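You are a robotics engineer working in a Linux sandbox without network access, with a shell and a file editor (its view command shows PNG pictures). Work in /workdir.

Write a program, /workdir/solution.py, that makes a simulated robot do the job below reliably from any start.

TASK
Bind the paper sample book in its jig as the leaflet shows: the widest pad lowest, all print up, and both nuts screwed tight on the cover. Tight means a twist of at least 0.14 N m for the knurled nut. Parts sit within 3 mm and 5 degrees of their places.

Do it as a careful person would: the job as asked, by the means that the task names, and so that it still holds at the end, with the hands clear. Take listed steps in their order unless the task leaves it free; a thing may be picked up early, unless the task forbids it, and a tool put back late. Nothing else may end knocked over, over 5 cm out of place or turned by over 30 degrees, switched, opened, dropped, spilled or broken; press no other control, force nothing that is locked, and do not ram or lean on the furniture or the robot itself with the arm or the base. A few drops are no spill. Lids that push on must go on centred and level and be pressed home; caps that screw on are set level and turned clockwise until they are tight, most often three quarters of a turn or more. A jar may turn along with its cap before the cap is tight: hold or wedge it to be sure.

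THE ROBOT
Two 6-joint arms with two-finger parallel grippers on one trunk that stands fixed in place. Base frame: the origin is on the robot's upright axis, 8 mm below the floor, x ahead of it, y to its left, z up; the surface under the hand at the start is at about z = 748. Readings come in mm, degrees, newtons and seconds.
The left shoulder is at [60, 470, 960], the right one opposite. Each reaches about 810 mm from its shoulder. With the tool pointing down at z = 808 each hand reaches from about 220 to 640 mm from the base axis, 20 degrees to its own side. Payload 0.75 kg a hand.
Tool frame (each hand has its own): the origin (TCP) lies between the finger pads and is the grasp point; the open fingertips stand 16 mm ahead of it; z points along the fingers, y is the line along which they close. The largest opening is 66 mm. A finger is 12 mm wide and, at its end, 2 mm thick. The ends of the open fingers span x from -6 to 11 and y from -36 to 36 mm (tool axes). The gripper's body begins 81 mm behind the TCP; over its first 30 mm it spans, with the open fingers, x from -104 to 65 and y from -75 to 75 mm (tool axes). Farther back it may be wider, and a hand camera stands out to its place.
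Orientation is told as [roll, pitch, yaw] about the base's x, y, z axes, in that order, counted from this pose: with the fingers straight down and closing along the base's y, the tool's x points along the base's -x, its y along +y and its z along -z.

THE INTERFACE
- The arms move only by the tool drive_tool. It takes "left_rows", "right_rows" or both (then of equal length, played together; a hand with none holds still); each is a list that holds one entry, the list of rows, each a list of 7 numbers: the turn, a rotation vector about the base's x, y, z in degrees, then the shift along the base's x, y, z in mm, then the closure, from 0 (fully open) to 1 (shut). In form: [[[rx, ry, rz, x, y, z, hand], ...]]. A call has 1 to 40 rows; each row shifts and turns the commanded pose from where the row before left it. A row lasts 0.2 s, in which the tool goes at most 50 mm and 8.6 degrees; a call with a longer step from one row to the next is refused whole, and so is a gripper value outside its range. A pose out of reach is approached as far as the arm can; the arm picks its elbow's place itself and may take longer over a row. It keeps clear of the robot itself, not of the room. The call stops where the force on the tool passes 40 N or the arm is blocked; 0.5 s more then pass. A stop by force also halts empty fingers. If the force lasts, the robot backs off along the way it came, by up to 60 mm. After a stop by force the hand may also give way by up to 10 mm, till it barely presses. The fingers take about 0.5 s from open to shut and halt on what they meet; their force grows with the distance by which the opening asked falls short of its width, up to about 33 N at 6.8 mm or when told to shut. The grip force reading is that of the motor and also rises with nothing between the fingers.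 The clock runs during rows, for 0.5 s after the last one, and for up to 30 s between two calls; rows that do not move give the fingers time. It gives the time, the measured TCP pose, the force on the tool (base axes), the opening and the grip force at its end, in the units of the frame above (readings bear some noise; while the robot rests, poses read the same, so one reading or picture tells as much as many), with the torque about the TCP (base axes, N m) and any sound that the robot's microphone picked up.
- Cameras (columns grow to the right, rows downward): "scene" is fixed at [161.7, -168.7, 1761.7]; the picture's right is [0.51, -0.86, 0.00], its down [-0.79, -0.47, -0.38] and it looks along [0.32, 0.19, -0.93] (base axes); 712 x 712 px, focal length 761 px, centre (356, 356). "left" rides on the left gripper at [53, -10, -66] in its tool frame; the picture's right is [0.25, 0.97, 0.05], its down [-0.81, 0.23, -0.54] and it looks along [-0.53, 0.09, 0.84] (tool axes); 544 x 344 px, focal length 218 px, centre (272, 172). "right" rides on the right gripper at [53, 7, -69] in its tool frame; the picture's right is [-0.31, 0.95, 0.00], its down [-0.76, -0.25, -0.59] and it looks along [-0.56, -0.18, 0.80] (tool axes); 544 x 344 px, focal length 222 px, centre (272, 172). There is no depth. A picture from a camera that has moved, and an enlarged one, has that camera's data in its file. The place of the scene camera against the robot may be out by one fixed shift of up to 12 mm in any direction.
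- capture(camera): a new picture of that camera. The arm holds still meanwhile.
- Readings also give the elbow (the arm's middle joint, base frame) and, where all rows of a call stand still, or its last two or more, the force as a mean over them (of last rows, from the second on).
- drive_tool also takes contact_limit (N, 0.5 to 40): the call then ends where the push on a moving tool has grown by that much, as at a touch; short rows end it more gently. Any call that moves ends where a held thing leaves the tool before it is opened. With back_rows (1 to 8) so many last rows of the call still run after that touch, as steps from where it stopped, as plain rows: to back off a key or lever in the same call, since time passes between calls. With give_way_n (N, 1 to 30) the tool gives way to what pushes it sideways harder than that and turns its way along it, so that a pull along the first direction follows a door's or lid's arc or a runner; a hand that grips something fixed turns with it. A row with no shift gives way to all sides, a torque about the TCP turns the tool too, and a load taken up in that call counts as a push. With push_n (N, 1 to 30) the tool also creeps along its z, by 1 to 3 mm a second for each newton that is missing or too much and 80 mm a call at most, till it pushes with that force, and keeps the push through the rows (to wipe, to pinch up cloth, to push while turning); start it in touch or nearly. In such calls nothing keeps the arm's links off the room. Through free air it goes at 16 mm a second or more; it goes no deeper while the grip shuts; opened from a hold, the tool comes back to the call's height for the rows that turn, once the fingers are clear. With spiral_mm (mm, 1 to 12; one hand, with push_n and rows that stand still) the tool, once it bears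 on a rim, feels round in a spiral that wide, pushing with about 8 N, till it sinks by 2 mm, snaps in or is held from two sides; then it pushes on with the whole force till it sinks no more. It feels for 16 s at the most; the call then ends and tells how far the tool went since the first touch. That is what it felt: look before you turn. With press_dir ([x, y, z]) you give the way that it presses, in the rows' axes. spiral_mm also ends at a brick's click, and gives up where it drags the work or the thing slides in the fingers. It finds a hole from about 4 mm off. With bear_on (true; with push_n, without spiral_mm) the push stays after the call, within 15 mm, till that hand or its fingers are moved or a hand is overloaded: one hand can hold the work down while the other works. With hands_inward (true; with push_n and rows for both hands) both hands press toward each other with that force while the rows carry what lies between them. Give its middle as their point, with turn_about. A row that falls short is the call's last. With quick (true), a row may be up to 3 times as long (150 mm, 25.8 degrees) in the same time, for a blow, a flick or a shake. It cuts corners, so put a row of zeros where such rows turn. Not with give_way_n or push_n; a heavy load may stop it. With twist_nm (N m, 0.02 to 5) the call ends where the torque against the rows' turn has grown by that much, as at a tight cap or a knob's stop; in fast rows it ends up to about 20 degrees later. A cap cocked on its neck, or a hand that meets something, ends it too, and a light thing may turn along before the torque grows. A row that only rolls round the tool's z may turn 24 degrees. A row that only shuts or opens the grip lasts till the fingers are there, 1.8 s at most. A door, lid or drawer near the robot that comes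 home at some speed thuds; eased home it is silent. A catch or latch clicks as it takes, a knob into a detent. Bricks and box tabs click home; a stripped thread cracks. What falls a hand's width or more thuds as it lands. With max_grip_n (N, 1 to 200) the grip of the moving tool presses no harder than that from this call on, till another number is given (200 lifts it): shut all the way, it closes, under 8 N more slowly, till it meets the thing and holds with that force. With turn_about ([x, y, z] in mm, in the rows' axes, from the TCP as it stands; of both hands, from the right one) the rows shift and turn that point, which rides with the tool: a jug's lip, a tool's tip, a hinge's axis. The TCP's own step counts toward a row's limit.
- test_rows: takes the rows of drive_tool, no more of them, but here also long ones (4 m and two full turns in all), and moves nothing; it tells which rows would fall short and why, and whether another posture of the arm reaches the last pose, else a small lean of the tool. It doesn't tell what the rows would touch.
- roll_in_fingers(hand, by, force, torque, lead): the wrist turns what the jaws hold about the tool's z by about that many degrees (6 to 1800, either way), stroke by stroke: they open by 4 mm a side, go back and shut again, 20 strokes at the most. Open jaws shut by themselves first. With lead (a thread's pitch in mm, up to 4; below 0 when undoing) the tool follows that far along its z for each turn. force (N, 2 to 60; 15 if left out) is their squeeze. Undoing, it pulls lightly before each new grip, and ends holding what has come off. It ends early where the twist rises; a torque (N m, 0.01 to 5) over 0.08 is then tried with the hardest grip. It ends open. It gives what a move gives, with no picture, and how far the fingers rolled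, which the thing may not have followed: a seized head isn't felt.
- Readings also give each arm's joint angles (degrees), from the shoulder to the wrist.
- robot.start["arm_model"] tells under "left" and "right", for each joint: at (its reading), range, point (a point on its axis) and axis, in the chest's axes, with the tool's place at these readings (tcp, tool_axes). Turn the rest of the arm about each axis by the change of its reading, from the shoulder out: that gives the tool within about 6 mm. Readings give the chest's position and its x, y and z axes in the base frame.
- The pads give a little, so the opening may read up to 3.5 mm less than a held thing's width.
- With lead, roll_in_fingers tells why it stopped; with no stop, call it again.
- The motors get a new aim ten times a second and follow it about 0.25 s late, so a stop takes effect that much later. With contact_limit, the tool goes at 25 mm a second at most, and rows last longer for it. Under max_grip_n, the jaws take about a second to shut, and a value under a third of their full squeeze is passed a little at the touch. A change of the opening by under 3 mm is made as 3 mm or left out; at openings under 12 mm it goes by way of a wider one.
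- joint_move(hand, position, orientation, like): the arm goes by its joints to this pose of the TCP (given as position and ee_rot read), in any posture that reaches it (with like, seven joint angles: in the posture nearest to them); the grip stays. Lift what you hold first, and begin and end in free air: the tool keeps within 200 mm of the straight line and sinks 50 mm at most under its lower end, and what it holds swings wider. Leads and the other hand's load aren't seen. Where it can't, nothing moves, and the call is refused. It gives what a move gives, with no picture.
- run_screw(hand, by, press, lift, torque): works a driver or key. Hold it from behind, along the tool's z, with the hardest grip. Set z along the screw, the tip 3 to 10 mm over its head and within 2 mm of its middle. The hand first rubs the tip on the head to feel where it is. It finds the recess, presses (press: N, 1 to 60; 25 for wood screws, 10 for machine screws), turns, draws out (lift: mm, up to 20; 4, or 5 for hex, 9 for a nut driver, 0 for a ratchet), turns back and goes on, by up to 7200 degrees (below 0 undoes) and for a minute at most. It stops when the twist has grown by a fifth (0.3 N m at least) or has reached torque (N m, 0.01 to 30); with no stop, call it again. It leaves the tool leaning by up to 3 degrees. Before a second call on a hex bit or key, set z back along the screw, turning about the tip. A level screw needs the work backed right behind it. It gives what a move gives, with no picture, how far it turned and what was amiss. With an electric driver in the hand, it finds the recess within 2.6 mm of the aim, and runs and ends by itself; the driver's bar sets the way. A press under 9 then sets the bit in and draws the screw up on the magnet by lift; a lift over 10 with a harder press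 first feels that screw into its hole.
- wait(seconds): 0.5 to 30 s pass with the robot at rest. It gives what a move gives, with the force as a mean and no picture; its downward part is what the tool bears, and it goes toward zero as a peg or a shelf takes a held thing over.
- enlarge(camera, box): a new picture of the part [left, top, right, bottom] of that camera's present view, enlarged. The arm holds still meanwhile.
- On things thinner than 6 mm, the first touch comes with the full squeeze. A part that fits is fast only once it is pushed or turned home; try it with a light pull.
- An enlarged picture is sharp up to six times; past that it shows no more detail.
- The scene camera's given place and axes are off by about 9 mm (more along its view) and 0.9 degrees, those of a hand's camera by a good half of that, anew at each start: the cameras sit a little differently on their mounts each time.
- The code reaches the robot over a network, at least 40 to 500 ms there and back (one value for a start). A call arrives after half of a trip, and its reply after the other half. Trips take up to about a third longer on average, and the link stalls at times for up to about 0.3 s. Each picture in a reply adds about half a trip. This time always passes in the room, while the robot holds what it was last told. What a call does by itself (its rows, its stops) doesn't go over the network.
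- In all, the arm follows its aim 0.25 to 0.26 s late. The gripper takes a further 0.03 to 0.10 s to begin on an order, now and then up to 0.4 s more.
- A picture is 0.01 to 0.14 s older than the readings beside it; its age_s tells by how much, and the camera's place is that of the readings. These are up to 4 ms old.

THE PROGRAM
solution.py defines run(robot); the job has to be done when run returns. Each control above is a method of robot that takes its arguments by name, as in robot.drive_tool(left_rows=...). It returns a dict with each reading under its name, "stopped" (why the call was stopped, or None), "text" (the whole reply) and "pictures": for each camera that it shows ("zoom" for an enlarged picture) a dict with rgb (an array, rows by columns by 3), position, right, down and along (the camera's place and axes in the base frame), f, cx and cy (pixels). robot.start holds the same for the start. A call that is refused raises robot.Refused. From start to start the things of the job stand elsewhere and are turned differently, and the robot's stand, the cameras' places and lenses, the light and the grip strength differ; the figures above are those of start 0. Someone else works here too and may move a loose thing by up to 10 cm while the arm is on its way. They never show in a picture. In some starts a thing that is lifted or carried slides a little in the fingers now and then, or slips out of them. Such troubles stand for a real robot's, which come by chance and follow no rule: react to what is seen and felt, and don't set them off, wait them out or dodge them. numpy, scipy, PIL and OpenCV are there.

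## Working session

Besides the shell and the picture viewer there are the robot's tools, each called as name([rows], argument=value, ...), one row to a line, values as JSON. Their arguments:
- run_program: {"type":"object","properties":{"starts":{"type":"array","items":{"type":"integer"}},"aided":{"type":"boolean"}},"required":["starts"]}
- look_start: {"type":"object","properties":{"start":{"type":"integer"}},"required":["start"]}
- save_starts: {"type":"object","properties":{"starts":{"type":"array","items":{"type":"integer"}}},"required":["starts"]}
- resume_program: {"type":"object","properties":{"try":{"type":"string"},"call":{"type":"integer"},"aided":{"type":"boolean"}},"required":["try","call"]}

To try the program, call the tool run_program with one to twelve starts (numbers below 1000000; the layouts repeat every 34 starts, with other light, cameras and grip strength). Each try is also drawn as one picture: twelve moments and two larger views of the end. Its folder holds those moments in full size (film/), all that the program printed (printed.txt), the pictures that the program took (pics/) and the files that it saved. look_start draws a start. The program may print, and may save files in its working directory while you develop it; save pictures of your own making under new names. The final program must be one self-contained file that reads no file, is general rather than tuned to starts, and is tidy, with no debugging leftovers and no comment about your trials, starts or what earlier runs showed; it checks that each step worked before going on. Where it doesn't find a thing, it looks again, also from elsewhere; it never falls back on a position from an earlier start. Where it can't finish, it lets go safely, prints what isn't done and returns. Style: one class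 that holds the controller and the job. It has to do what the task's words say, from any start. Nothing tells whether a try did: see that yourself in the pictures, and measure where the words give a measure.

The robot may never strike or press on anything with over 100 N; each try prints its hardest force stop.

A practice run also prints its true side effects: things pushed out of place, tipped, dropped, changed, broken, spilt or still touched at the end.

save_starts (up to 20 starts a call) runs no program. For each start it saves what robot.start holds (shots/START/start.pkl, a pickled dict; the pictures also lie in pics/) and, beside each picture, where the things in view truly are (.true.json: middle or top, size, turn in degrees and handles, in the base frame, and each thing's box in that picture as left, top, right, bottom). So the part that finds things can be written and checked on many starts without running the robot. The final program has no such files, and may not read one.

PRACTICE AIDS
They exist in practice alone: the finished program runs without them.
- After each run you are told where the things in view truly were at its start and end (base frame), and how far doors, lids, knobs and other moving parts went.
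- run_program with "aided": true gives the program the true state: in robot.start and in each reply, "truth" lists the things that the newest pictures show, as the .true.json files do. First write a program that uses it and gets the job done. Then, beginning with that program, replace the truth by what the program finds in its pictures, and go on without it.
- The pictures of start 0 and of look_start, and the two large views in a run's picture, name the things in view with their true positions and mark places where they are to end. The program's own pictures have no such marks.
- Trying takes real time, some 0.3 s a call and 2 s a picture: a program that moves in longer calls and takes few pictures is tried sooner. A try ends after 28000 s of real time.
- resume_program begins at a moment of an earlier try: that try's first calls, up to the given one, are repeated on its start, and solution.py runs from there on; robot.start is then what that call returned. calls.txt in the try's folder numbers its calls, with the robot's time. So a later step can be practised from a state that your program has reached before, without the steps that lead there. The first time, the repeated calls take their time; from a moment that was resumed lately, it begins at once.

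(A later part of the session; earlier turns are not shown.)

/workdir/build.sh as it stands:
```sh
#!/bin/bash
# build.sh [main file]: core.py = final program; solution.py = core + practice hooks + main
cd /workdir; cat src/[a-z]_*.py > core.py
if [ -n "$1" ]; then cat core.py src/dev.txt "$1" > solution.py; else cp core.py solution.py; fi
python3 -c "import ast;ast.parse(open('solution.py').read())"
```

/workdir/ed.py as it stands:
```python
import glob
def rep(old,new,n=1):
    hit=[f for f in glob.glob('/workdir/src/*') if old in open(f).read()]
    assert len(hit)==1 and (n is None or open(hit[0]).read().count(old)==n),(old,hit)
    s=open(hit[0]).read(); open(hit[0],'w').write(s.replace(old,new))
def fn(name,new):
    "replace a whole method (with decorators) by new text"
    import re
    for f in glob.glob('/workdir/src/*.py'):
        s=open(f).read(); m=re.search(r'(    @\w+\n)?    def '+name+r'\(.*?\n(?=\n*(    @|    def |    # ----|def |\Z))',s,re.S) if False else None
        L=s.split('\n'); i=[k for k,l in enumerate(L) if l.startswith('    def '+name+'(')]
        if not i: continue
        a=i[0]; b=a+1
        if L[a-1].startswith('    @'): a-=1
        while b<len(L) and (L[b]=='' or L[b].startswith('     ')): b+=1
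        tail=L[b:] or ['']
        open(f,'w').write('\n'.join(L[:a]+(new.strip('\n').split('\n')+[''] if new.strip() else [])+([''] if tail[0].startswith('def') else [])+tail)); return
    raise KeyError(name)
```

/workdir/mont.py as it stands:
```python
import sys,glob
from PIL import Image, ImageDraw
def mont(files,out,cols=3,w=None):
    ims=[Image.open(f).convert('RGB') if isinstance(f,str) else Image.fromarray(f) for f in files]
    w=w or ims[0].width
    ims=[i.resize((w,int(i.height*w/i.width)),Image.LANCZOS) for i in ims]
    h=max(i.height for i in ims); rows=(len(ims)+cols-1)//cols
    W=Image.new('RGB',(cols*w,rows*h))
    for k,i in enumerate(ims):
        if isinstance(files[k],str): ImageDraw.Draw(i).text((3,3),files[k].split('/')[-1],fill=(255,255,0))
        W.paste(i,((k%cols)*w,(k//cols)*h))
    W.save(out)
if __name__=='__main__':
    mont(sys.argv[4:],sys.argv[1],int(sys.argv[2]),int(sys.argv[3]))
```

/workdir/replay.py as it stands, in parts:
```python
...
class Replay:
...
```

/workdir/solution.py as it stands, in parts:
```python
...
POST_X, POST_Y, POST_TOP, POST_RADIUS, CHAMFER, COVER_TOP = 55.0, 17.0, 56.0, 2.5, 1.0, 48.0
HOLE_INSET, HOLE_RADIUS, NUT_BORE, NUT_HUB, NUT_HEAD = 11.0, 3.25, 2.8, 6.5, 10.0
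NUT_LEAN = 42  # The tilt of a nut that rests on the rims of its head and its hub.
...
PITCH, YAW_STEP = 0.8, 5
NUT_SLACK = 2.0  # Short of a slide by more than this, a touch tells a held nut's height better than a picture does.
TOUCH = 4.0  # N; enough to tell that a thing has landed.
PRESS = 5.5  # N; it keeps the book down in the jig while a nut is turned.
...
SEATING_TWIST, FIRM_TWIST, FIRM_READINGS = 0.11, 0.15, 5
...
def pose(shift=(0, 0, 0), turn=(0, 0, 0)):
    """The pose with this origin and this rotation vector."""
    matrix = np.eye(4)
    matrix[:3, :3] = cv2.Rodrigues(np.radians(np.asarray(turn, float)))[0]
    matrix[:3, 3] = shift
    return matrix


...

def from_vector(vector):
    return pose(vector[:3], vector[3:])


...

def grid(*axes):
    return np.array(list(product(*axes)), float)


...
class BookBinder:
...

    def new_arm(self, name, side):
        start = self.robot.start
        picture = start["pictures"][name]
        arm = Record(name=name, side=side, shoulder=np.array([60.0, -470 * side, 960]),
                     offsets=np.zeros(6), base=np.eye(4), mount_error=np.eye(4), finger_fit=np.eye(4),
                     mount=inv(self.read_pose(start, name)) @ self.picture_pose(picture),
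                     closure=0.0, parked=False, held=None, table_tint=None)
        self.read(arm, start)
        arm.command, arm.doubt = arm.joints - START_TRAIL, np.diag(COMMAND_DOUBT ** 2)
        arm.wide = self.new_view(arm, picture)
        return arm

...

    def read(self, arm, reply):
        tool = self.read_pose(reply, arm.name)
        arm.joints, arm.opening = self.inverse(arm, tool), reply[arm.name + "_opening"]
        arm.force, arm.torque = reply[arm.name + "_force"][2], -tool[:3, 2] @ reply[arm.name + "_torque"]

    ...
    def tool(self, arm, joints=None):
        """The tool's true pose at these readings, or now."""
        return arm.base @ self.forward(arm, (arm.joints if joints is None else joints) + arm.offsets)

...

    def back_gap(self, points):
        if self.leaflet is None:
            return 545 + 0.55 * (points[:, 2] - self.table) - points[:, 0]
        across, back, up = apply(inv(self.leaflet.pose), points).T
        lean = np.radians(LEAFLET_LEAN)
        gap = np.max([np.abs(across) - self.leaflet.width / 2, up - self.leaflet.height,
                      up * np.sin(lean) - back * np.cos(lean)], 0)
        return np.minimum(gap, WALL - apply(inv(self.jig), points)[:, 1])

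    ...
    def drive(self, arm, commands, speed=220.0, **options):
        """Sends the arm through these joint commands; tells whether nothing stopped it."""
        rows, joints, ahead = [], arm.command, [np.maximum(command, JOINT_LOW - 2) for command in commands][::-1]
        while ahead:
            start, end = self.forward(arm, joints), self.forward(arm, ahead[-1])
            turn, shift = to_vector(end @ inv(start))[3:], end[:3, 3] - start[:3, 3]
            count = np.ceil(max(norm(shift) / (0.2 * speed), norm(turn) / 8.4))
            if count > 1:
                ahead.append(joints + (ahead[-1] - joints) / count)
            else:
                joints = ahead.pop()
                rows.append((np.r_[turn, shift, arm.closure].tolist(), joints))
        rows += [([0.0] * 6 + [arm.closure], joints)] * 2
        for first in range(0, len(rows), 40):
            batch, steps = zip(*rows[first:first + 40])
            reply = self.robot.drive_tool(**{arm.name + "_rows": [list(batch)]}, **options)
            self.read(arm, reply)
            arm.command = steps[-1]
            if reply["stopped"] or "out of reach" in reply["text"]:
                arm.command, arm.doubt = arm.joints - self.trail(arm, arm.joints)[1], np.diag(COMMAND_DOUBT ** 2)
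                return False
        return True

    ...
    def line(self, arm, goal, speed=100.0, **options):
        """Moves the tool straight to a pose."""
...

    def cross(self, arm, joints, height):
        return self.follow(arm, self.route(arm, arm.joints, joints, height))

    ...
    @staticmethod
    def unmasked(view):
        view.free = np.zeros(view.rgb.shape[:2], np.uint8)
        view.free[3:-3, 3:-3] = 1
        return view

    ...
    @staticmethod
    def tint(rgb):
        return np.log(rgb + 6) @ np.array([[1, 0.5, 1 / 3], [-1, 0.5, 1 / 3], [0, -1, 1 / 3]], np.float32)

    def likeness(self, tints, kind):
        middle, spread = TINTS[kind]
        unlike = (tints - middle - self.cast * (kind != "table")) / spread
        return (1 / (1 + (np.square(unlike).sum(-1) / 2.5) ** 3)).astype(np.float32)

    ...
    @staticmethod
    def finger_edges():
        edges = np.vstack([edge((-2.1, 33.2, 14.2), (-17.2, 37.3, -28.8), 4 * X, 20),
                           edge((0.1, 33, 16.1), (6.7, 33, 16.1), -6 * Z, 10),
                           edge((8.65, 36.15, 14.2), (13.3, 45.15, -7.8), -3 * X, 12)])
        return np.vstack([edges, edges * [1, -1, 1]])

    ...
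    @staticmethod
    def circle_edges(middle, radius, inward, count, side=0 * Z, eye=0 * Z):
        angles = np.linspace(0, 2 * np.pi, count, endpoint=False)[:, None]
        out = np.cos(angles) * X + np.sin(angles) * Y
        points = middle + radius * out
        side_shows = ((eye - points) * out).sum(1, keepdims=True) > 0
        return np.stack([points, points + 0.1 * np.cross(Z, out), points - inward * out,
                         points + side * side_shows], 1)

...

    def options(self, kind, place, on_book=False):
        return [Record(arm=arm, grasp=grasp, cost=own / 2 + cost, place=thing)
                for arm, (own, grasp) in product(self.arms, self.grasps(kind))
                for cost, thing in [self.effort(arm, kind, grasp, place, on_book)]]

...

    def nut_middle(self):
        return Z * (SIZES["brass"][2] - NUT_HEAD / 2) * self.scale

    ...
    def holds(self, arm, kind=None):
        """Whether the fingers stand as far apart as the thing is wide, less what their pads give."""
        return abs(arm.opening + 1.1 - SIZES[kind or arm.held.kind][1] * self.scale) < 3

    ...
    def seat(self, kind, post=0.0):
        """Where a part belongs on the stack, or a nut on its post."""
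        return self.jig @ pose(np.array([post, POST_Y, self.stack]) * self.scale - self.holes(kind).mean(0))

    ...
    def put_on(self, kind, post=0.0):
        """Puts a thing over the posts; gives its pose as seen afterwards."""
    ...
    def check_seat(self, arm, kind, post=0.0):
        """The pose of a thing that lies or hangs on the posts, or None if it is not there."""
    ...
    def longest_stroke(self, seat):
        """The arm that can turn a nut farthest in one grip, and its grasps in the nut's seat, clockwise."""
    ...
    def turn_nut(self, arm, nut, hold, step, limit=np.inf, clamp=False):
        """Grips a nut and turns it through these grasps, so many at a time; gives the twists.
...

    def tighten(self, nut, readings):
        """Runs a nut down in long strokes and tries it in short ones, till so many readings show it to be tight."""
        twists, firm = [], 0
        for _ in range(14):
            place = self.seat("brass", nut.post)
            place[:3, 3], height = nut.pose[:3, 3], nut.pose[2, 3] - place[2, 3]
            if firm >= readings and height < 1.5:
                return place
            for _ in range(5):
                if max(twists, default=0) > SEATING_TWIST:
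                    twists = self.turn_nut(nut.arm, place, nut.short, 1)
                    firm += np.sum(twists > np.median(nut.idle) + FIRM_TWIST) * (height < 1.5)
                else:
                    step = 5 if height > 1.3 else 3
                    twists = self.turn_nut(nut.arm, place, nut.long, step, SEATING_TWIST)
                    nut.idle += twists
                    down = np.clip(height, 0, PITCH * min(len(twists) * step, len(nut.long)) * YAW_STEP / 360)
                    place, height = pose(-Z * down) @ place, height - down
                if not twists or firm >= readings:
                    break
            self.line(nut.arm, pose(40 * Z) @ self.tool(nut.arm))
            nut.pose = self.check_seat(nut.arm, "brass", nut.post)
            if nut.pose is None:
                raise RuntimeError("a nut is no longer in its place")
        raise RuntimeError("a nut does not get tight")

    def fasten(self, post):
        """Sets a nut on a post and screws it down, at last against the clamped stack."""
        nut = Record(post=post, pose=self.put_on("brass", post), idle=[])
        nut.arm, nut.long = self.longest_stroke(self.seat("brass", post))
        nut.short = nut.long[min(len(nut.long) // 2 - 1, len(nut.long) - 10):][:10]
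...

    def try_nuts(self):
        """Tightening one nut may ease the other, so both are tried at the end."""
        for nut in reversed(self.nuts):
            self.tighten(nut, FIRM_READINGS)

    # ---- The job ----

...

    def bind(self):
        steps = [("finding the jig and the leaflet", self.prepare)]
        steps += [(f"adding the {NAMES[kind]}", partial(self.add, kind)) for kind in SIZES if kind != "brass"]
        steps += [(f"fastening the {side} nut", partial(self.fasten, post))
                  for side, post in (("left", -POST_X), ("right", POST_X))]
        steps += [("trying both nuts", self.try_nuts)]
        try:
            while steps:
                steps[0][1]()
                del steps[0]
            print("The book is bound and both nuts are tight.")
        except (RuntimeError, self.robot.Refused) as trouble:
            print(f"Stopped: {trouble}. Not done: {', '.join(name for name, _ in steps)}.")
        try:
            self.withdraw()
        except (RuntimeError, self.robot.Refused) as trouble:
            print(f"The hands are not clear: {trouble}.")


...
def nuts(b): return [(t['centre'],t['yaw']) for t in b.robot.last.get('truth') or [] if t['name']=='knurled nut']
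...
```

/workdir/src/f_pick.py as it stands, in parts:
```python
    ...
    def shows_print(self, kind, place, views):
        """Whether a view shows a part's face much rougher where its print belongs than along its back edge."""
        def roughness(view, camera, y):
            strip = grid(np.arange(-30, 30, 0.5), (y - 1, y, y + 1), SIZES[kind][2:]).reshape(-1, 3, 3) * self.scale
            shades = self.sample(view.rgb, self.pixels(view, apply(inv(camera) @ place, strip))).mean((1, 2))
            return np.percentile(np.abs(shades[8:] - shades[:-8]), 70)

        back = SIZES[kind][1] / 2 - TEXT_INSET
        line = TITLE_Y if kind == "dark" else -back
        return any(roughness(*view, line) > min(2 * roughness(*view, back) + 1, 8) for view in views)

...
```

```bash
cd /workdir && python3 - <<'E'
from ed import *
rep('''min(2 * roughness(*view, back) + 1, 8) for view in views)''','''2 * min(roughness(*view, back), 3.5) + 1 for view in views)''')
rep('''            if reply["stopped"] or "out of reach" in reply["text"]:
''','''            if reply["stopped"] or "out of reach" in reply["text"]:
                print(f"A move of the {arm.name} arm fell short: {reply['stopped'] or 'out of reach'}.")
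''')
fn('tighten','''    def tighten(self, nut, readings):
        """Runs a nut down in long strokes and tries it in short ones, till so many readings show it to be tight.

        Gives the nut's place and the hardest twist that it has borne there.
        """
        twists, firm = [], []
        for _ in range(14):
            place = self.seat("brass", nut.post)
            place[:3, 3], height = nut.pose[:3, 3], nut.pose[2, 3] - place[2, 3]
            if len(firm) >= readings and height < NUT_SEATED:
                return place, max(firm)
            for _ in range(5):
                if max(twists, default=0) > SEATING_TWIST:
                    twists = self.turn_nut(nut.arm, place, nut.short, 1)
                    if height < NUT_SEATED:
                        firm += [twist for twist in np.subtract(twists, np.median(nut.idle)) if twist > FIRM_TWIST]
                else:
                    step = 5 if height > 1.3 else 3
                    twists = self.turn_nut(nut.arm, place, nut.long, step, SEATING_TWIST)
                    nut.idle += twists
                    down = np.clip(height, 0, PITCH * min(len(twists) * step, len(nut.long)) * YAW_STEP / 360)
                    place, height = pose(-Z * down) @ place, height - down
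                if not twists or len(firm) >= readings:
                    break
            self.line(nut.arm, pose(40 * Z) @ self.tool(nut.arm))
            nut.pose = self.check_seat(nut.arm, "brass", nut.post)
            if nut.pose is None:
                raise RuntimeError(f"the {nut.side} nut is no longer in its place")
        raise RuntimeError(f"the {nut.side} nut does not get tight")
''')
fn('fasten','''    def fasten(self, side):
        """Sets a nut on a post and screws it down, at last against the clamped stack."""
        post = POSTS[side]
        nut = Record(side=side, post=post, pose=self.put_on("brass", post), idle=[])
        nut.arm, nut.long = self.longest_stroke(self.seat("brass", post))
        nut.short = nut.long[min(len(nut.long) // 2 - 1, len(nut.long) - 10):][:10]
        place, _ = self.tighten(nut, 2)
        for _ in range(3):
            self.turn_nut(nut.arm, place, nut.short, 1, clamp=True)
        self.line(nut.arm, pose(45 * Z) @ self.tool(nut.arm))
        self.nuts.append(nut)
''')
fn('try_nuts','''    def try_nuts(self):
        """Tightening one nut may ease the other, so both are tried at the end."""
        for nut in reversed(self.nuts):
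            _, twist = self.tighten(nut, FIRM_READINGS)
            print(f"The {nut.side} nut sits on the cover and bears {twist:.2f} N m.")
''')
rep('''        steps += [(f"fastening the {side} nut", partial(self.fasten, post))
                  for side, post in (("left", -POST_X), ("right", POST_X))]
''','''        steps += [(f"fastening the {side} nut", partial(self.fasten, side)) for side in POSTS]
''')
rep('''HOLE_INSET, HOLE_RADIUS,''','''POSTS = {"left": -POST_X, "right": POST_X}
HOLE_INSET, HOLE_RADIUS,''')
rep('''TOUCH = 4.0''','''NUT_SEATED = 1.5  # A nut that is seen less high than this over its seat counts as down.
TOUCH = 4.0''')
rep('''(RuntimeError, self.robot.Refused)''','''(RuntimeError, ValueError, self.robot.Refused)''',2)
rep('''    def bind(self):
''','''    def bind(self):
        """Takes the leaflet's steps in order and reports those that are left undone."""
''')
E
./build.sh && python3 -m pyflakes solution.py 2>&1 | head; python3 - <<'E'
import ast,re,collections
s=open('/workdir/solution.py').read(); t=ast.parse(s)
names=[n.name for n in ast.walk(t) if isinstance(n,ast.FunctionDef)]+[x.id for n in t.body if isinstance(n,ast.Assign) for x in ast.walk(n.targets[0]) if isinstance(x,ast.Name)]
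print('unused',[n for n in names if len(re.findall(r'\b'+n+r'\b',s))<2])
print('no doc',[n.name for n in ast.walk(t) if isinstance(n,ast.FunctionDef) and not ast.get_docstring(n) and n.col_offset<=4])
for f in ast.walk(t):
    if isinstance(f,ast.FunctionDef):
        L={x.id for x in ast.walk(f) if isinstance(x,ast.Name) and isinstance(x.ctx,ast.Load)}
        U=[a.arg for a in f.args.args if a.arg not in L]+[x.id for x in ast.walk(f) if isinstance(x,ast.Name) and isinstance(x.ctx,ast.Store) and x.id not in L and x.id!='_']
        if U: print(f.name,U)
print(len(s.split('\n')),max(map(len,s.split('\n'))))
E
```

```text
python3.13: No module named pyflakes
unused ['__init__']
no doc ['turned', 'from_vector', 'to_vector', 'apply', 'unit', 'grid', 'run', '__init__', 'new_arm', 'read_pose', 'read', 'back_gap', 'cross', 'park', 'spread', 'picture_pose', 'new_view', 'unmasked', 'tint', 'likeness', 'sample', 'finger_edges', 'circle_edges', 'options', 'nut_middle', 'let_go', 'hole_height']
1570 120
```

```bash
cd /workdir && python3 - <<'E'
from ed import *
def doc(sig,text,ind=8): rep(sig+'\n',sig+'\n'+' '*ind+'"""'+text+'"""\n')
doc('def from_vector(vector):','The pose for a shift followed by a rotation vector.',4)
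doc('def grid(*axes):','All combinations of these coordinates.',4)
doc('def new_arm(self, name, side):','All that is known of an arm: its readings, its command, its calibration and what it holds.')
doc('def read(self, arm, reply):',"Notes the joint angles, the opening, the upward force and the torque about the tool's axis.")
doc('def back_gap(self, points):','How far the points keep from the leaflet and the wall; a cautious bound till the leaflet is found.')
doc('def cross(self, arm, joints, height):','Moves the arm to these joint angles, over that height.')
doc('def unmasked(view):','Marks all of a view but its border as fit for measuring.')
doc('def tint(rgb):','Redness, yellowness and lightness.')
doc('def likeness(self, tints, kind):',"How much these tints look like a thing's, from 0 to 1.")
doc('def finger_edges():',"The edges of the open fingers in the tool's frame.")
doc('def circle_edges(middle, radius, inward, count, side=0 * Z, eye=0 * Z):',"Samples of a level circle's edge, with its side where that faces the eye.")
doc('def options(self, kind, place, on_book=False):','Each grasp of each arm, with its cost for a thing at this place.')
doc('def nut_middle(self):',"The middle of a nut's head in its own frame.")
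E
./build.sh && awk 'length>120' solution.py; sed -n 1,95p solution.py; rm -rf src_050; cp -r src src_050
```

```text
"""Binds the paper sample book: four pads and the cover go over the posts, two nuts hold them.

The arms' readings are off by degrees, so each arm is first calibrated against the jig with its own
camera. Things are found by colour and measured by fitting their edges. Poses are 4 x 4 matrices;
lengths are in mm and angles in degrees.
"""
from functools import partial
from itertools import product
from operator import itemgetter
from types import SimpleNamespace as Record

import cv2
import numpy as np
from numpy.linalg import inv, norm
from scipy import ndimage
from scipy.spatial import ConvexHull
from scipy.spatial.transform import Rotation

X, Y, Z = np.eye(3)
COST = itemgetter(0)  # Ranks choices that begin with their cost.

# The arm.
UPPER_ARM, ELBOW_OFFSET, FOREARM, HAND = 300.0, 60.0, 300.0, 199.7
JOINT_LOW = np.array([-103, -83, 18, -153, 12, -174])
JOINT_HIGH = np.array([103, 69.5, 168, 153, 125, 174])
JOINT_MARGIN = np.array([3, 1.5, 12, 3, 3, 3])
STEADY_ELBOW, SEAT_ELBOW = 40.0, 47.0  # With a straight elbow the tool's height wavers.
PARKED = np.array([-10.0, -25, 105, 0, 95, 0])
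FULL_OPENING = 66.0
FRICTION = 2.5  # The upward force that a freely sinking hand reads.
FINGERTIP = np.array([3.4, 0, 16])
# By how much a joint's reading passes its command when it has turned backward, and forward;
# the arm's weight adds as much as these loads at the tool would (N).
TRAIL = np.array([[0.11, 0.34, 0.66, 0.1, 0.15, 0.13], [-0.14, -0.33, 0.05, -0.1, -0.16, -0.13]])
WEIGHT = np.array([[0, 20, 0, 0.5, 0.6, 0], [0, 5, 0, 0.5, 0.6, 0]])
RELIEF = np.array([[1, 1.6, 1, 1, 1, 1], [1, 0.95, 1, 1, 1, 1]])  # Pressing down also eases the shoulder's friction.
START_TRAIL = np.array([0, 0.88, 0.32, 0, 0, 0])
TRAIL_DOUBT = np.array([0.14, 0.4, 0.5, 0.18, 0.3, 0.24])
STIFFNESS = np.array([750, 4600, 4000, 180, 650, 180])  # N mm for each degree.
# How far the commanded pose may be off after a stop, and how far it may creep from move to move.
COMMAND_DOUBT, COMMAND_CREEP = np.array([2, 2, 4, 0.4, 0.4, 0.3]), np.array([0.6, 0.6, 0.6, 0.02, 0.02, 0.05])
# The front upper edge of the robot's beam (x, z), and balls in the tool's frame that have to keep off it.
BEAM, BALLS, BALL_RADII = np.array([154, 834]), np.array([[-87, 0, -130], [0, 0, -71]]), np.array([60, 100])
# How far the joints' readings, the arm's base and the camera's mount may be off.
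CALIBRATION_DOUBT = np.array([[1, 1, 1, 2, 2, 2], [1, 1, 1, 0.1, 0.1, 0.1], [0.8, 0.8, 1, 0.3, 0.3, 0.2]])

# The things at full size; their common scale is measured. A thing's frame lies in the middle of its
# lower face, x along it and y toward the edge with the holes. The jig's lies in its upper face.
PLATE = (230.0, 100.0, 8.0)
BOARD = (160.0, 56.0, 4.0)
POST_X, POST_Y, POST_TOP, POST_RADIUS, CHAMFER, COVER_TOP = 55.0, 17.0, 56.0, 2.5, 1.0, 48.0
POSTS = {"left": -POST_X, "right": POST_X}
HOLE_INSET, HOLE_RADIUS, NUT_BORE, NUT_HUB, NUT_HEAD = 11.0, 3.25, 2.8, 6.5, 10.0
TEXT_INSET, TITLE_Y = 3.3, 4.0  # A pad's text runs along its front edge, the cover's title near its middle.
NUT_LEAN = 42  # The tilt of a nut that rests on the rims of its head and its hub.
SIZES = {"blue": (160.0, 56.0, 10.0), "green": (160.0, 50.0, 10.0), "yellow": (160.0, 44.0, 10.0),
         "pink": (160.0, 38.0, 10.0), "dark": (160.0, 32.0, 4.0), "brass": (22.0, 22.0, 14.0)}
NAMES = {"blue": "blue pad", "green": "green pad", "yellow": "yellow pad", "pink": "pink pad",
         "dark": "front cover", "brass": "nut"}
LEAFLET_LEAN = 30.0
# How far the table reaches before the jig, and how near the wall may be behind it.
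TABLE_FRONT, WALL = 195.0, 338.0

# The work.
PITCH, YAW_STEP = 0.8, 5  # The thread's pitch, and the steps in which a nut's turn is planned.
NUT_SLACK = 2.0  # Short of a slide by more than this, a touch tells a held nut's height better than a picture does.
NUT_SEATED = 1.5  # A nut that is seen less high than this over its seat counts as down.
TOUCH = 4.0  # N; enough to tell that a thing has landed.
PRESS = 5.5  # N; it keeps the book down in the jig while a nut is turned.
# N m; the nuts need 0.14. A firm twist is counted from what the wrist reads while a nut runs freely.
SEATING_TWIST, FIRM_TWIST, FIRM_READINGS = 0.11, 0.15, 5
CARRY_HEIGHT = 45.0
DRAW = 45.0  # How far a thing is drawn in at a time.
REGRASP_COST = 2.0
RELEASE_LEAN = 40.0  # How far a hand may lean when it lays a nut down.

# Redness, yellowness and lightness against the table's (logarithms), and how much each may differ.
TINTS = {"table": ((0, 0, -0.1), (0.07, 0.09, 0.22)),
         "blue": ((-0.08, -0.11, 0.32), (0.11, 0.18, 0.16)),
         "green": ((-0.18, 0.36, 0.23), (0.11, 0.15, 0.30)),
         "yellow": ((0.19, 0.95, 0.36), (0.10, 0.28, 0.25)),
         "pink": ((0.45, 0.24, 0.39), (0.16, 0.15, 0.30)),
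         "dark": ((0.13, 0.20, -0.62), (0.10, 0.12, 0.30)),
         "brass": ((0.33, 1.25, -0.35), (0.15, 0.42, 0.6)),
         "wood": ((0.37, 0.72, 0.02), (0.14, 0.25, 0.30)),
         "white": ((0.15, 0.25, 0.68), (0.12, 0.15, 0.28))}

# The map of the table: its first cell, its cells' size and their number.
MAP_ORIGIN, MAP_CELL, MAP_SHAPE = np.array([130.0, -620.0]), 2.0, (360, 620)
UNSEEN = 9.0  # The tint of a cell that no picture has shown.
# A place on the map that scores less than this for a thing is not worth a closer look.
FAINT = {kind: 0.35 if kind == "brass" else 0.12 for kind in SIZES}
SURVEY_OFFSETS = (0.0, 40.0)  # By how much the viewpoints are shifted when the table is searched again.
```

```bash
cd /workdir && cat > exp/rpc.py <<'E'
"""replays a recorded run through the clean core.py: checks that refactoring kept the behaviour"""
import sys,os
sys.path.insert(0,'/workdir')
from replay import Replay,End
import core
for run in sys.argv[1:]:
    r=Replay(os.path.abspath(run))
    try: core.run(r)
    except End as e: print('diverged',e)
    print(run,r.i,len(r.R)-1,flush=True)
E
(OMP_NUM_THREADS=1 timeout 570 python3 exp/rpc.py runs/049_start217 runs/049_start218 > /tmp/r1.txt 2>&1 & OMP_NUM_THREADS=1 timeout 570 python3 exp/rpc.py runs/049_start219 runs/049_start220 > /tmp/r2.txt 2>&1; wait); cat /tmp/r1.txt /tmp/r2.txt
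```

```text
A move of the left arm fell short: stopped in row 7 (left hand): the held thing left the tool; the commanded pose is now the measured one.
A move of the right arm fell short: stopped in row 8 (right hand): the held thing left the tool; the commanded pose is now the measured one.
The right nut sits on the cover and bears 0.28 N m.
The left nut sits on the cover and bears 0.28 N m.
The book is bound and both nuts are tight.
runs/049_start217 1653 1653
The right nut sits on the cover and bears 0.21 N m.
The left nut sits on the cover and bears 0.23 N m.
The book is bound and both nuts are tight.
runs/049_start218 1432 1432
The right nut sits on the cover and bears 0.26 N m.
The left nut sits on the cover and bears 0.20 N m.
The book is bound and both nuts are tight.
runs/049_start219 1519 1519
A move of the left arm fell short: stopped in row 7 (left hand): the held thing left the tool; the commanded pose is now the measured one.
The right nut sits on the cover and bears 0.26 N m.
The left nut sits on the cover and bears 0.25 N m.
The book is bound and both nuts are tight.
runs/049_start220 1586 1586
```

run_program(starts=[300,301,302,303,304,305,306,307,308,309,310,311], aided=false)

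```text
start 300: the program ran to its end; ended at 2636 s after 1356 calls; force stops 0; side effects: none; picture: runs/050_start300/film.png
truly, at the start (base frame, mm): sample pad middle [385.0, -240.0, 758.0], turned 124.0 degrees; sample pad middle [348.0, -34.0, 746.0], turned -75.0 degrees; sample pad middle [318.0, 158.0, 756.0], turned -87.0 degrees; sample pad middle [584.0, -380.0, 746.0], turned -89.0 degrees; front cover middle [491.0, 221.0, 756.0], turned -38.0 degrees; knurled nut middle [714.0, -249.0, 748.0], turned 166.0 degrees; knurled nut middle [575.0, 2.0, 748.0], turned 125.0 degrees; paper rest middle [444.0, 247.0, 748.0], turned -88.0 degrees; paper rest middle [431.0, -234.0, 747.0], turned -87.0 degrees; back board middle [469.0, 15.0, 776.0], turned -89.0 degrees; leaflet middle [723.0, 22.0, 879.0], turned -90.0 degrees
truly, at the end (base frame, mm): sample pad middle [469.0, 15.0, 758.0], turned -90.0 degrees; sample pad middle [472.0, 15.0, 767.0], turned -90.0 degrees; sample pad middle [475.0, 15.0, 777.0], turned -90.0 degrees; sample pad middle [477.0, 15.0, 786.0], turned -90.0 degrees; front cover middle [480.0, 15.0, 793.0], turned -90.0 degrees; knurled nut middle [486.0, -38.0, 802.0], turned -132.0 degrees; knurled nut middle [485.0, 68.0, 802.0], turned 180.0 degrees; dinosaur skull middle [405.0, -602.0, 773.0], turned -124.0 degrees; rocket fin middle [257.0, 668.0, 768.0], turned -64.0 degrees; horn piece middle [346.0, -691.0, 778.0], turned -124.0 degrees; neck frill middle [436.0, -672.0, 791.0], turned -124.0 degrees; rocket fin middle [301.0, 689.0, 768.0], turned -64.0 degrees; rocket fin middle [345.0, 710.0, 768.0], turned -64.0 degrees; small leg frame middle [489.0, -707.0, 806.0], turned -124.0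 degrees; fin holder middle [323.0, 699.0, 747.0], turned -64.0 degrees; rocket fin middle [389.0, 731.0, 768.0], turned -64.0 degrees
The right nut sits on the cover and bears 0.25 N m.
The left nut sits on the cover and bears 0.31 N m.
The book is bound and both nuts are tight.

start 301: the program ran to its end; ended at 2248 s after 1436 calls; force stops 0; side effects: none; picture: runs/050_start301/film.png
truly, at the start (base frame, mm): sample pad middle [478.0, -275.0, 764.0], turned -66.0 degrees; sample pad middle [377.0, 312.0, 764.0], turned -103.0 degrees; sample pad middle [578.0, 159.0, 765.0], turned -112.0 degrees; sample pad middle [341.0, -63.0, 752.0], turned -12.0 degrees; front cover middle [482.0, 224.0, 762.0], turned -89.0 degrees; knurled nut middle [581.0, -171.0, 754.0], turned 19.0 degrees; knurled nut middle [525.0, -157.0, 754.0], turned 58.0 degrees; paper rest middle [417.0, -245.0, 753.0], turned -98.0 degrees; back board middle [492.0, -7.0, 783.0], turned -93.0 degrees; paper rest middle [473.0, 246.0, 754.0], turned -100.0 degrees; leaflet middle [729.0, 3.0, 874.0], turned -94.0 degrees
truly, at the end (base frame, mm): sample pad middle [492.0, -7.0, 764.0], turned -93.0 degrees; sample pad middle [494.0, -7.0, 774.0], turned -93.0 degrees; sample pad middle [497.0, -7.0, 784.0], turned -93.0 degrees; sample pad middle [500.0, -7.0, 794.0], turned -93.0 degrees; front cover middle [503.0, -7.0, 801.0], turned -93.0 degrees; knurled nut middle [506.0, -63.0, 810.0], turned 138.0 degrees; knurled nut middle [512.0, 46.0, 810.0], turned 67.0 degrees; horn piece middle [332.0, -588.0, 782.0], turned -141.0 degrees; neck frill middle [417.0, -596.0, 793.0], turned -141.0 degrees; dinosaur skull middle [409.0, -526.0, 777.0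], turned -141.0 degrees; small leg frame middle [454.0, -642.0, 807.0], turned -141.0 degrees; rocket fin middle [361.0, 631.0, 774.0], turned -126.0 degrees; rocket fin middle [322.0, 659.0, 774.0], turned -126.0 degrees; rocket fin middle [283.0, 688.0, 774.0], turned -126.0 degrees; large leg frame middle [491.0, -688.0, 813.0], turned -141.0 degrees; fin holder middle [302.0, 673.0, 753.0], turned -126.0 degrees
The right nut sits on the cover and bears 0.29 N m.
The left nut sits on the cover and bears 0.30 N m.
The book is bound and both nuts are tight.

start 302: the program ran to its end; ended at 2812 s after 1767 calls; force stops 0; side effects: none; picture: runs/050_start302/film.png
truly, at the start (base frame, mm): sample pad middle [408.0, -199.0, 757.0], turned -147.0 degrees; sample pad middle [438.0, 207.0, 754.0], turned 118.0 degrees; sample pad middle [589.0, 273.0, 747.0], turned -8.0 degrees; sample pad middle [694.0, -337.0, 745.0], turned -27.0 degrees; front cover middle [430.0, -21.0, 742.0], turned 108.0 degrees; knurled nut middle [605.0, -69.0, 746.0], turned 167.0 degrees; knurled nut middle [540.0, -182.0, 746.0], turned -30.0 degrees; paper rest middle [432.0, -271.0, 746.0], turned -105.0 degrees; paper rest middle [515.0, 268.0, 745.0], turned -100.0 degrees; back board middle [542.0, -24.0, 774.0], turned -96.0 degrees
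truly, at the end (base frame, mm): sample pad middle [542.0, -24.0, 756.0], turned -96.0 degrees; sample pad middle [545.0, -24.0, 766.0], turned -96.0 degrees; sample pad middle [547.0, -24.0, 775.0], turned -96.0 degrees; sample pad middle [550.0, -24.0, 785.0], turned -96.0 degrees; front cover middle [553.0, -24.0, 791.0], turned -96.0 degrees; knurled nut middle [552.0, -78.0, 800.0], turned -111.0 degrees; knurled nut middle [564.0, 28.0, 800.0], turned -177.0 degrees; dinosaur skull middle [380.0, -587.0, 770.0], turned -99.0 degrees; neck frill middle [434.0, -635.0, 787.0], turned -99.0 degrees; small leg frame middle [495.0, -645.0, 802.0], turned -99.0 degrees; horn piece middle [363.0, -688.0, 775.0], turned -99.0 degrees; rocket fin middle [409.0, 692.0, 769.0], turned -125.0 degrees; rocket fin middle [452.0, 662.0, 769.0], turned -125.0 degrees; large leg frame middle [555.0, -655.0, 807.0], turned -99.0 degrees; rocket fin middle [365.0, 722.0, 769.0], turned -125.0 degrees; leg holder middle [465.0, -640.0, 748.0], turned -99.0 degrees
A move of the right arm fell short: stopped in row 6 (right hand): the held thing left the tool; the commanded pose is now the measured one.
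The right nut sits on the cover and bears 0.27 N m.
The left nut sits on the cover and bears 0.26 N m.
The book is bound and both nuts are tight.

start 303: the program ran to its end; ended at 857 s after 551 calls; force stops 0; side effects: none; picture: runs/050_start303/film.png
truly, at the start (base frame, mm): sample pad middle [662.0, -430.0, 748.0], turned 34.0 degrees; sample pad middle [298.0, 213.0, 759.0], turned 93.0 degrees; sample pad middle [550.0, 114.0, 757.0], turned 98.0 degrees; sample pad middle [429.0, -281.0, 758.0], turned -168.0 degrees; front cover middle [432.0, 238.0, 756.0], turned 117.0 degrees; knurled nut middle [348.0, -116.0, 750.0], turned -39.0 degrees; knurled nut middle [534.0, -94.0, 750.0], turned -143.0 degrees; paper rest middle [408.0, 163.0, 749.0], turned -86.0 degrees; back board middle [431.0, -88.0, 779.0], turned -93.0 degrees; paper rest middle [407.0, -351.0, 749.0], turned -84.0 degrees; leaflet middle [685.0, -101.0, 878.0], turned -93.0 degrees
truly, at the end (base frame, mm): sample pad middle [431.0, -87.0, 760.0], turned -93.0 degrees; sample pad middle [433.0, -87.0, 770.0], turned -93.0 degrees; sample pad middle [436.0, -88.0, 780.0], turned -93.0 degrees; sample pad middle [523.0, -127.0, 748.0], turned -95.0 degrees; front cover middle [431.0, 238.0, 756.0], turned 117.0 degrees; knurled nut middle [348.0, -116.0, 750.0], turned -39.0 degrees; knurled nut middle [315.0, -50.0, 750.0], turned -75.0 degrees; rocket fin middle [321.0, 633.0, 770.0], turned -97.0 degrees; rocket fin middle [272.0, 639.0, 770.0], turned -97.0 degrees; large leg frame middle [452.0, -671.0, 808.0], turned -46.0 degrees; rocket fin middle [224.0, 645.0, 770.0], turned -97.0 degrees; fin holder middle [297.0, 636.0, 749.0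], turned -97.0 degrees; small leg frame middle [410.0, -712.0, 802.0], turned -46.0 degrees; paper rest middle [407.0, -351.0, 749.0], turned -84.0 degrees; neck frill middle [368.0, -754.0, 788.0], turned -46.0 degrees; dinosaur skull middle [300.0, -768.0, 772.0], turned -46.0 degrees
A move of the right arm fell short: stopped in row 4 (right hand): the held thing left the tool; the commanded pose is now the measured one.
Stopped: no pink pad was found print up. Not done: adding the pink pad, adding the front cover, fastening the left nut, fastening the right nut, trying both nuts.

start 304: the program ran to its end; ended at 2702 s after 1357 calls; force stops 0; side effects: none; picture: runs/050_start304/film.png
truly, at the start (base frame, mm): sample pad middle [328.0, -91.0, 748.0], turned -70.0 degrees; sample pad middle [336.0, 105.0, 748.0], turned 39.0 degrees; sample pad middle [515.0, 161.0, 757.0], turned 110.0 degrees; sample pad middle [355.0, -378.0, 754.0], turned 107.0 degrees; front cover middle [600.0, 320.0, 745.0], turned 3.0 degrees; knurled nut middle [527.0, -336.0, 750.0], turned -19.0 degrees; knurled nut middle [533.0, -178.0, 750.0], turned 56.0 degrees; back board middle [449.0, -21.0, 778.0], turned -92.0 degrees; paper rest middle [377.0, -263.0, 748.0], turned -92.0 degrees; paper rest middle [459.0, 221.0, 748.0], turned -110.0 degrees; leaflet middle [681.0, -52.0, 868.0], turned -95.0 degrees
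truly, at the end (base frame, mm): sample pad middle [449.0, -20.0, 759.0], turned -92.0 degrees; sample pad middle [452.0, -20.0, 769.0], turned -92.0 degrees; sample pad middle [455.0, -20.0, 779.0], turned -92.0 degrees; sample pad middle [458.0, -20.0, 789.0], turned -92.0 degrees; front cover middle [461.0, -20.0, 796.0], turned -92.0 degrees; knurled nut middle [464.0, -75.0, 805.0], turned 108.0 degrees; knurled nut middle [468.0, 34.0, 805.0], turned -34.0 degrees; small leg frame middle [430.0, -751.0, 805.0], turned -73.0 degrees; large leg frame middle [489.0, -733.0, 811.0], turned -73.0 degrees; dinosaur skull middle [300.0, -748.0, 773.0], turned -73.0 degrees; neck frill middle [370.0, -768.0, 790.0], turned -73.0 degrees; leg holder middle [400.0, -760.0, 751.0], turned -73.0 degrees; paper rest middle [377.0, -263.0, 748.0], turned -92.0 degrees
The right nut sits on the cover and bears 0.32 N m.
The left nut sits on the cover and bears 0.29 N m.
The book is bound and both nuts are tight.

start 305: the program ran to its end; ended at 2281 s after 1422 calls; force stops 0; side effects: none; picture: runs/050_start305/film.png
truly, at the start (base frame, mm): sample pad middle [607.0, -248.0, 766.0], turned -55.0 degrees; sample pad middle [390.0, 125.0, 762.0], turned -10.0 degrees; sample pad middle [638.0, 325.0, 761.0], turned -149.0 degrees; sample pad middle [467.0, -316.0, 754.0], turned -121.0 degrees; front cover middle [595.0, 65.0, 751.0], turned -81.0 degrees; knurled nut middle [363.0, -135.0, 756.0], turned 2.0 degrees; knurled nut middle [341.0, -62.0, 756.0], turned -130.0 degrees; back board middle [507.0, -1.0, 783.0], turned -84.0 degrees; paper rest middle [524.0, -250.0, 756.0], turned -39.0 degrees; paper rest middle [492.0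, 269.0, 756.0], turned -53.0 degrees
truly, at the end (base frame, mm): sample pad middle [507.0, -2.0, 765.0], turned -85.0 degrees; sample pad middle [510.0, -1.0, 775.0], turned -85.0 degrees; sample pad middle [512.0, -1.0, 784.0], turned -85.0 degrees; sample pad middle [515.0, 0.0, 793.0], turned -84.0 degrees; front cover middle [518.0, 0.0, 800.0], turned -84.0 degrees; knurled nut middle [528.0, -52.0, 808.0], turned 67.0 degrees; knurled nut middle [518.0, 51.0, 808.0], turned 112.0 degrees; rocket fin middle [277.0, 636.0, 778.0], turned -87.0 degrees; rocket fin middle [329.0, 639.0, 778.0], turned -87.0 degrees; rocket fin middle [225.0, 633.0, 778.0], turned -87.0 degrees; rocket fin middle [381.0, 641.0, 778.0], turned -87.0 degrees; fin holder middle [303.0, 637.0, 756.0], turned -87.0 degrees; horn piece middle [474.0, -692.0, 783.0], turned -133.0 degrees; dinosaur skull middle [539.0, -621.0, 778.0], turned -133.0 degrees; neck frill middle [557.0, -687.0, 794.0], turned -133.0 degrees
The right nut sits on the cover and bears 0.30 N m.
The left nut sits on the cover and bears 0.38 N m.
The book is bound and both nuts are tight.

start 306: the program ran to its end; ended at 2249 s after 1420 calls; force stops 0; side effects: none; picture: runs/050_start306/film.png
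truly, at the start (base frame, mm): sample pad middle [497.0, -214.0, 753.0], turned 90.0 degrees; sample pad middle [338.0, 320.0, 764.0], turned 91.0 degrees; sample pad middle [687.0, 237.0, 753.0], turned -22.0 degrees; sample pad middle [299.0, -234.0, 761.0], turned 44.0 degrees; front cover middle [323.0, 0.0, 750.0], turned -59.0 degrees; knurled nut middle [586.0, -353.0, 755.0], turned 63.0 degrees; knurled nut middle [524.0, -75.0, 755.0], turned 2.0 degrees; paper rest middle [453.0, 254.0, 754.0], turned -87.0 degrees; paper rest middle [352.0, -262.0, 754.0], turned -96.0 degrees; back board middle [440.0, -24.0, 782.0], turned -96.0 degrees; leaflet middle [693.0, -48.0, 890.0], turned -96.0 degrees; rocket fin middle [428.0, 577.0, 778.0], turned -135.0 degrees
truly, at the end (base frame, mm): sample pad middle [440.0, -24.0, 764.0], turned -96.0 degrees; sample pad middle [443.0, -23.0, 773.0], turned -96.0 degrees; sample pad middle [446.0, -24.0, 782.0], turned -96.0 degrees; sample pad middle [448.0, -24.0, 792.0], turned -96.0 degrees; front cover middle [451.0, -24.0, 798.0], turned -96.0 degrees; knurled nut middle [451.0, -76.0, 807.0], turned -27.0 degrees; knurled nut middle [461.0, 26.0, 807.0], turned 18.0 degrees; small leg frame middle [410.0, -647.0, 812.0], turned -68.0 degrees; large leg frame middle [469.0, -623.0, 818.0], turned -68.0 degrees; neck frill middle [351.0, -672.0, 797.0], turned -68.0 degrees; dinosaur skull middle [277.0, -659.0, 779.0], turned -68.0 degrees; leg holder middle [380.0, -660.0, 757.0], turned -68.0 degrees; horn piece middle [317.0, -757.0, 785.0], turned -68.0 degrees; paper rest middle [352.0, -261.0, 754.0], turned -96.0 degrees
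The right nut sits on the cover and bears 0.16 N m.
The left nut sits on the cover and bears 0.19 N m.
The book is bound and both nuts are tight.

start 307: the program ran to its end; ended at 3019 s after 1506 calls; force stops 0; side effects: none; picture: runs/050_start307/film.png
truly, at the start (base frame, mm): sample pad middle [332.0, -96.0, 740.0], turned 32.0 degrees; sample pad middle [326.0, 98.0, 748.0], turned 97.0 degrees; sample pad middle [545.0, 198.0, 753.0], turned 77.0 degrees; sample pad middle [519.0, -370.0, 740.0], turned 107.0 degrees; front cover middle [598.0, 215.0, 737.0], turned -91.0 degrees; knurled nut middle [520.0, -120.0, 742.0], turned 36.0 degrees; knurled nut middle [599.0, -284.0, 742.0], turned 80.0 degrees; paper rest middle [383.0, -284.0, 741.0], turned -92.0 degrees; back board middle [458.0, -42.0, 769.0], turned -92.0 degrees; paper rest middle [447.0, 204.0, 742.0], turned -92.0 degrees; leaflet middle [722.0, -10.0, 868.0], turned -92.0 degrees
truly, at the end (base frame, mm): sample pad middle [458.0, -42.0, 751.0], turned -93.0 degrees; sample pad middle [460.0, -42.0, 761.0], turned -93.0 degrees; sample pad middle [463.0, -42.0, 770.0], turned -93.0 degrees; sample pad middle [466.0, -42.0, 779.0], turned -92.0 degrees; front cover middle [468.0, -42.0, 786.0], turned -92.0 degrees; knurled nut middle [476.0, 9.0, 794.0], turned 26.0 degrees; knurled nut middle [471.0, -94.0, 794.0], turned -116.0 degrees; small leg frame middle [384.0, -733.0, 793.0], turned -93.0 degrees; dinosaur skull middle [273.0, -691.0, 763.0], turned -93.0 degrees; neck frill middle [327.0, -730.0, 779.0], turned -93.0 degrees; large leg frame middle [440.0, -735.0, 798.0], turned -93.0 degrees; leg holder middle [355.0, -731.0,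 743.0], turned -93.0 degrees; horn piece middle [268.0, -786.0, 768.0], turned -93.0 degrees; paper rest middle [383.0, -284.0, 741.0], turned -92.0 degrees
A move of the right arm fell short: stopped in row 30 (right hand): the held thing left the tool; the commanded pose is now the measured one.
The right nut sits on the cover and bears 0.28 N m.
The left nut sits on the cover and bears 0.28 N m.
The book is bound and both nuts are tight.

start 308: the program ran to its end; ended at 2630 s after 1440 calls; force stops 0; side effects: none; picture: runs/050_start308/film.png
truly, at the start (base frame, mm): sample pad middle [537.0, -62.0, 748.0], turned 91.0 degrees; sample pad middle [348.0, 102.0, 752.0], turned -2.0 degrees; sample pad middle [521.0, 130.0, 760.0], turned 136.0 degrees; sample pad middle [537.0, -332.0, 748.0], turned 10.0 degrees; front cover middle [400.0, 305.0, 745.0], turned 143.0 degrees; knurled nut middle [286.0, -11.0, 750.0], turned 45.0 degrees; knurled nut middle [346.0, -421.0, 750.0], turned -142.0 degrees; paper rest middle [351.0, -271.0, 749.0], turned -95.0 degrees; paper rest middle [468.0, 249.0, 749.0], turned 57.0 degrees; back board middle [438.0, -33.0, 778.0], turned -95.0 degrees; leaflet middle [690.0, -57.0, 874.0], turned -95.0 degrees
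truly, at the end (base frame, mm): sample pad middle [438.0, -33.0, 759.0], turned -96.0 degrees; sample pad middle [440.0, -33.0, 769.0], turned -96.0 degrees; sample pad middle [443.0, -33.0, 779.0], turned -96.0 degrees; sample pad middle [446.0, -33.0, 789.0], turned -96.0 degrees; front cover middle [449.0, -34.0, 796.0], turned -96.0 degrees; knurled nut middle [459.0, 19.0, 804.0], turned 65.0 degrees; knurled nut middle [449.0, -88.0, 804.0], turned -88.0 degrees; rocket fin middle [303.0, 635.0, 772.0], turned -85.0 degrees; rocket fin middle [251.0, 630.0, 772.0], turned -85.0 degrees; rocket fin middle [355.0, 640.0, 772.0], turned -85.0 degrees; rocket fin middle [200.0, 626.0, 772.0], turned -85.0 degrees; fin holder middle [277.0, 633.0, 749.0], turned -85.0 degrees; dinosaur skull middle [296.0, -680.0, 773.0], turned -109.0 degrees; neck frill middle [341.0, -736.0, 789.0], turned -109.0 degrees; small leg frame middle [398.0, -755.0, 804.0], turned -109.0 degrees; large leg frame middle [455.0, -775.0, 809.0], turned -109.0 degrees
The right nut sits on the cover and bears 0.20 N m.
The left nut sits on the cover and bears 0.28 N m.
The book is bound and both nuts are tight.

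start 309: the program ran to its end; ended at 2008 s after 1324 calls; force stops 0; side effects: none; picture: runs/050_start309/film.png
truly, at the start (base frame, mm): sample pad middle [376.0, -207.0, 750.0], turned -14.0 degrees; sample pad middle [316.0, 365.0, 744.0], turned 40.0 degrees; sample pad middle [580.0, 401.0, 745.0], turned -150.0 degrees; sample pad middle [558.0, -284.0, 738.0], turned -102.0 degrees; front cover middle [424.0, 348.0, 744.0], turned -103.0 degrees; knurled nut middle [522.0, -147.0, 740.0], turned -107.0 degrees; knurled nut middle [480.0, 168.0, 740.0], turned -73.0 degrees; paper rest middle [393.0, -141.0, 739.0], turned -85.0 degrees; back board middle [418.0, 93.0, 769.0], turned -88.0 degrees; paper rest middle [411.0, 380.0, 739.0], turned -73.0 degrees; rocket fin middle [314.0, 685.0, 762.0], turned -119.0 degrees; leaflet middle [672.0, 101.0, 874.0], turned -88.0 degrees; rocket fin middle [268.0, 710.0, 762.0], turned -119.0 degrees; fin holder middle [245.0, 722.0, 740.0], turned -119.0 degrees
truly, at the end (base frame, mm): sample pad middle [418.0, 94.0, 750.0], turned -89.0 degrees; sample pad middle [421.0, 94.0, 760.0], turned -89.0 degrees; sample pad middle [424.0, 94.0, 770.0], turned -89.0 degrees; sample pad middle [426.0, 95.0, 779.0], turned -89.0 degrees; front cover middle [429.0, 95.0, 786.0], turned -89.0 degrees; knurled nut middle [436.0, 40.0, 795.0], turned -158.0 degrees; knurled nut middle [434.0, 148.0, 795.0], turned -147.0 degrees; small leg frame middle [468.0, -519.0, 795.0], turned -56.0 degrees; neck frill middle [417.0, -554.0, 780.0], turned -56.0 degrees; dinosaur skull middle [345.0, -556.0, 763.0], turned -56.0 degrees; large leg frame middle [516.0, -487.0, 801.0], turned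 -56.0 degrees; horn piece middle [329.0, -648.0, 762.0], turned -88.0 degrees; leg holder middle [443.0, -537.0, 741.0], turned -56.0 degrees; paper rest middle [411.0, 380.0, 739.0], turned -73.0 degrees
The right nut sits on the cover and bears 0.26 N m.
The left nut sits on the cover and bears 0.27 N m.
The book is bound and both nuts are tight.

start 310: the program ran to its end; ended at 2087 s after 1350 calls; force stops 0; side effects: none; picture: runs/050_start310/film.png
truly, at the start (base frame, mm): sample pad middle [506.0, -236.0, 737.0], turned -80.0 degrees; sample pad middle [259.0, 258.0, 749.0], turned -89.0 degrees; sample pad middle [518.0, 303.0, 745.0], turned -87.0 degrees; sample pad middle [302.0, -180.0, 737.0], turned -19.0 degrees; front cover middle [390.0, 260.0, 746.0], turned 98.0 degrees; knurled nut middle [249.0, 47.0, 739.0], turned -15.0 degrees; knurled nut middle [289.0, -19.0, 739.0], turned -79.0 degrees; paper rest middle [385.0, 260.0, 738.0], turned -82.0 degrees; back board middle [409.0, -25.0, 766.0], turned -88.0 degrees; leaflet middle [662.0, -14.0, 872.0], turned -88.0 degrees; paper rest middle [346.0, -313.0, 738.0], turned -69.0 degrees
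truly, at the end (base frame, mm): sample pad middle [409.0, -25.0, 748.0], turned -88.0 degrees; sample pad middle [411.0, -24.0, 757.0], turned -88.0 degrees; sample pad middle [414.0, -24.0, 767.0], turned -88.0 degrees; sample pad middle [417.0, -24.0, 776.0], turned -88.0 degrees; front cover middle [419.0, -24.0, 782.0], turned -88.0 degrees; knurled nut middle [426.0, -75.0, 791.0], turned 146.0 degrees; knurled nut middle [423.0, 27.0, 791.0], turned 158.0 degrees; small leg frame middle [400.0, -675.0, 792.0], turned -87.0 degrees; neck frill middle [341.0, -678.0, 778.0], turned -87.0 degrees; dinosaur skull middle [280.0, -645.0, 762.0], turned -87.0 degrees; large leg frame middle [458.0, -671.0, 797.0], turned -87.0 degrees; leg holder middle [370.0, -677.0, 740.0], turned -87.0 degrees; horn piece middle [286.0, -743.0, 766.0], turned -87.0 degrees; paper rest middle [346.0, -313.0, 738.0], turned -69.0 degrees
The right nut sits on the cover and bears 0.29 N m.
The left nut sits on the cover and bears 0.26 N m.
The book is bound and both nuts are tight.

start 311: the program ran to its end; ended at 2560 s after 1477 calls; force stops 0; side effects: none; picture: runs/050_start311/film.png
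truly, at the start (base frame, mm): sample pad middle [485.0, -271.0, 761.0], turned -140.0 degrees; sample pad middle [392.0, 320.0, 761.0], turned 86.0 degrees; sample pad middle [522.0, 293.0, 758.0], turned -159.0 degrees; sample pad middle [370.0, 100.0, 749.0], turned 79.0 degrees; front cover middle [552.0, 157.0, 750.0], turned 92.0 degrees; knurled nut middle [292.0, -151.0, 751.0], turned 17.0 degrees; knurled nut middle [491.0, -81.0, 751.0], turned -35.0 degrees; back board middle [482.0, 94.0, 780.0], turned -92.0 degrees; paper rest middle [488.0, -209.0, 750.0], turned -116.0 degrees; paper rest middle [475.0, 376.0, 750.0], turned -94.0 degrees; leaflet middle [738.0, 67.0, 878.0], turned -91.0 degrees
truly, at the end (base frame, mm): sample pad middle [482.0, 94.0, 761.0], turned -93.0 degrees; sample pad middle [485.0, 94.0, 771.0], turned -93.0 degrees; sample pad middle [488.0, 94.0, 780.0], turned -93.0 degrees; sample pad middle [491.0, 93.0, 790.0], turned -93.0 degrees; front cover middle [494.0, 94.0, 797.0], turned -93.0 degrees; knurled nut middle [502.0, 147.0, 806.0], turned -56.0 degrees; small leg frame middle [461.0, -597.0, 805.0], turned -66.0 degrees; dinosaur skull middle [337.0, -612.0, 774.0], turned -66.0 degrees; neck frill middle [407.0, -622.0, 790.0], turned -66.0 degrees; large leg frame middle [516.0, -573.0, 810.0], turned -66.0 degrees; horn piece middle [377.0, -703.0, 779.0], turned -66.0 degrees; leg holder middle [434.0, -610.0, 752.0], turned -66.0 degrees; paper rest middle [475.0, 377.0, 750.0], turned -94.0 degrees
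The right nut sits on the cover and bears 0.20 N m.
The left nut sits on the cover and bears 0.20 N m.
The book is bound and both nuts are tight.
```

```bash
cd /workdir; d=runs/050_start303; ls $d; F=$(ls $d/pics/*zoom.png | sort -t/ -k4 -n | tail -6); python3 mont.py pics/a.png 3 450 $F
```

```text
calls.txt
film
film.png
pics
printed.txt
solution.py
```

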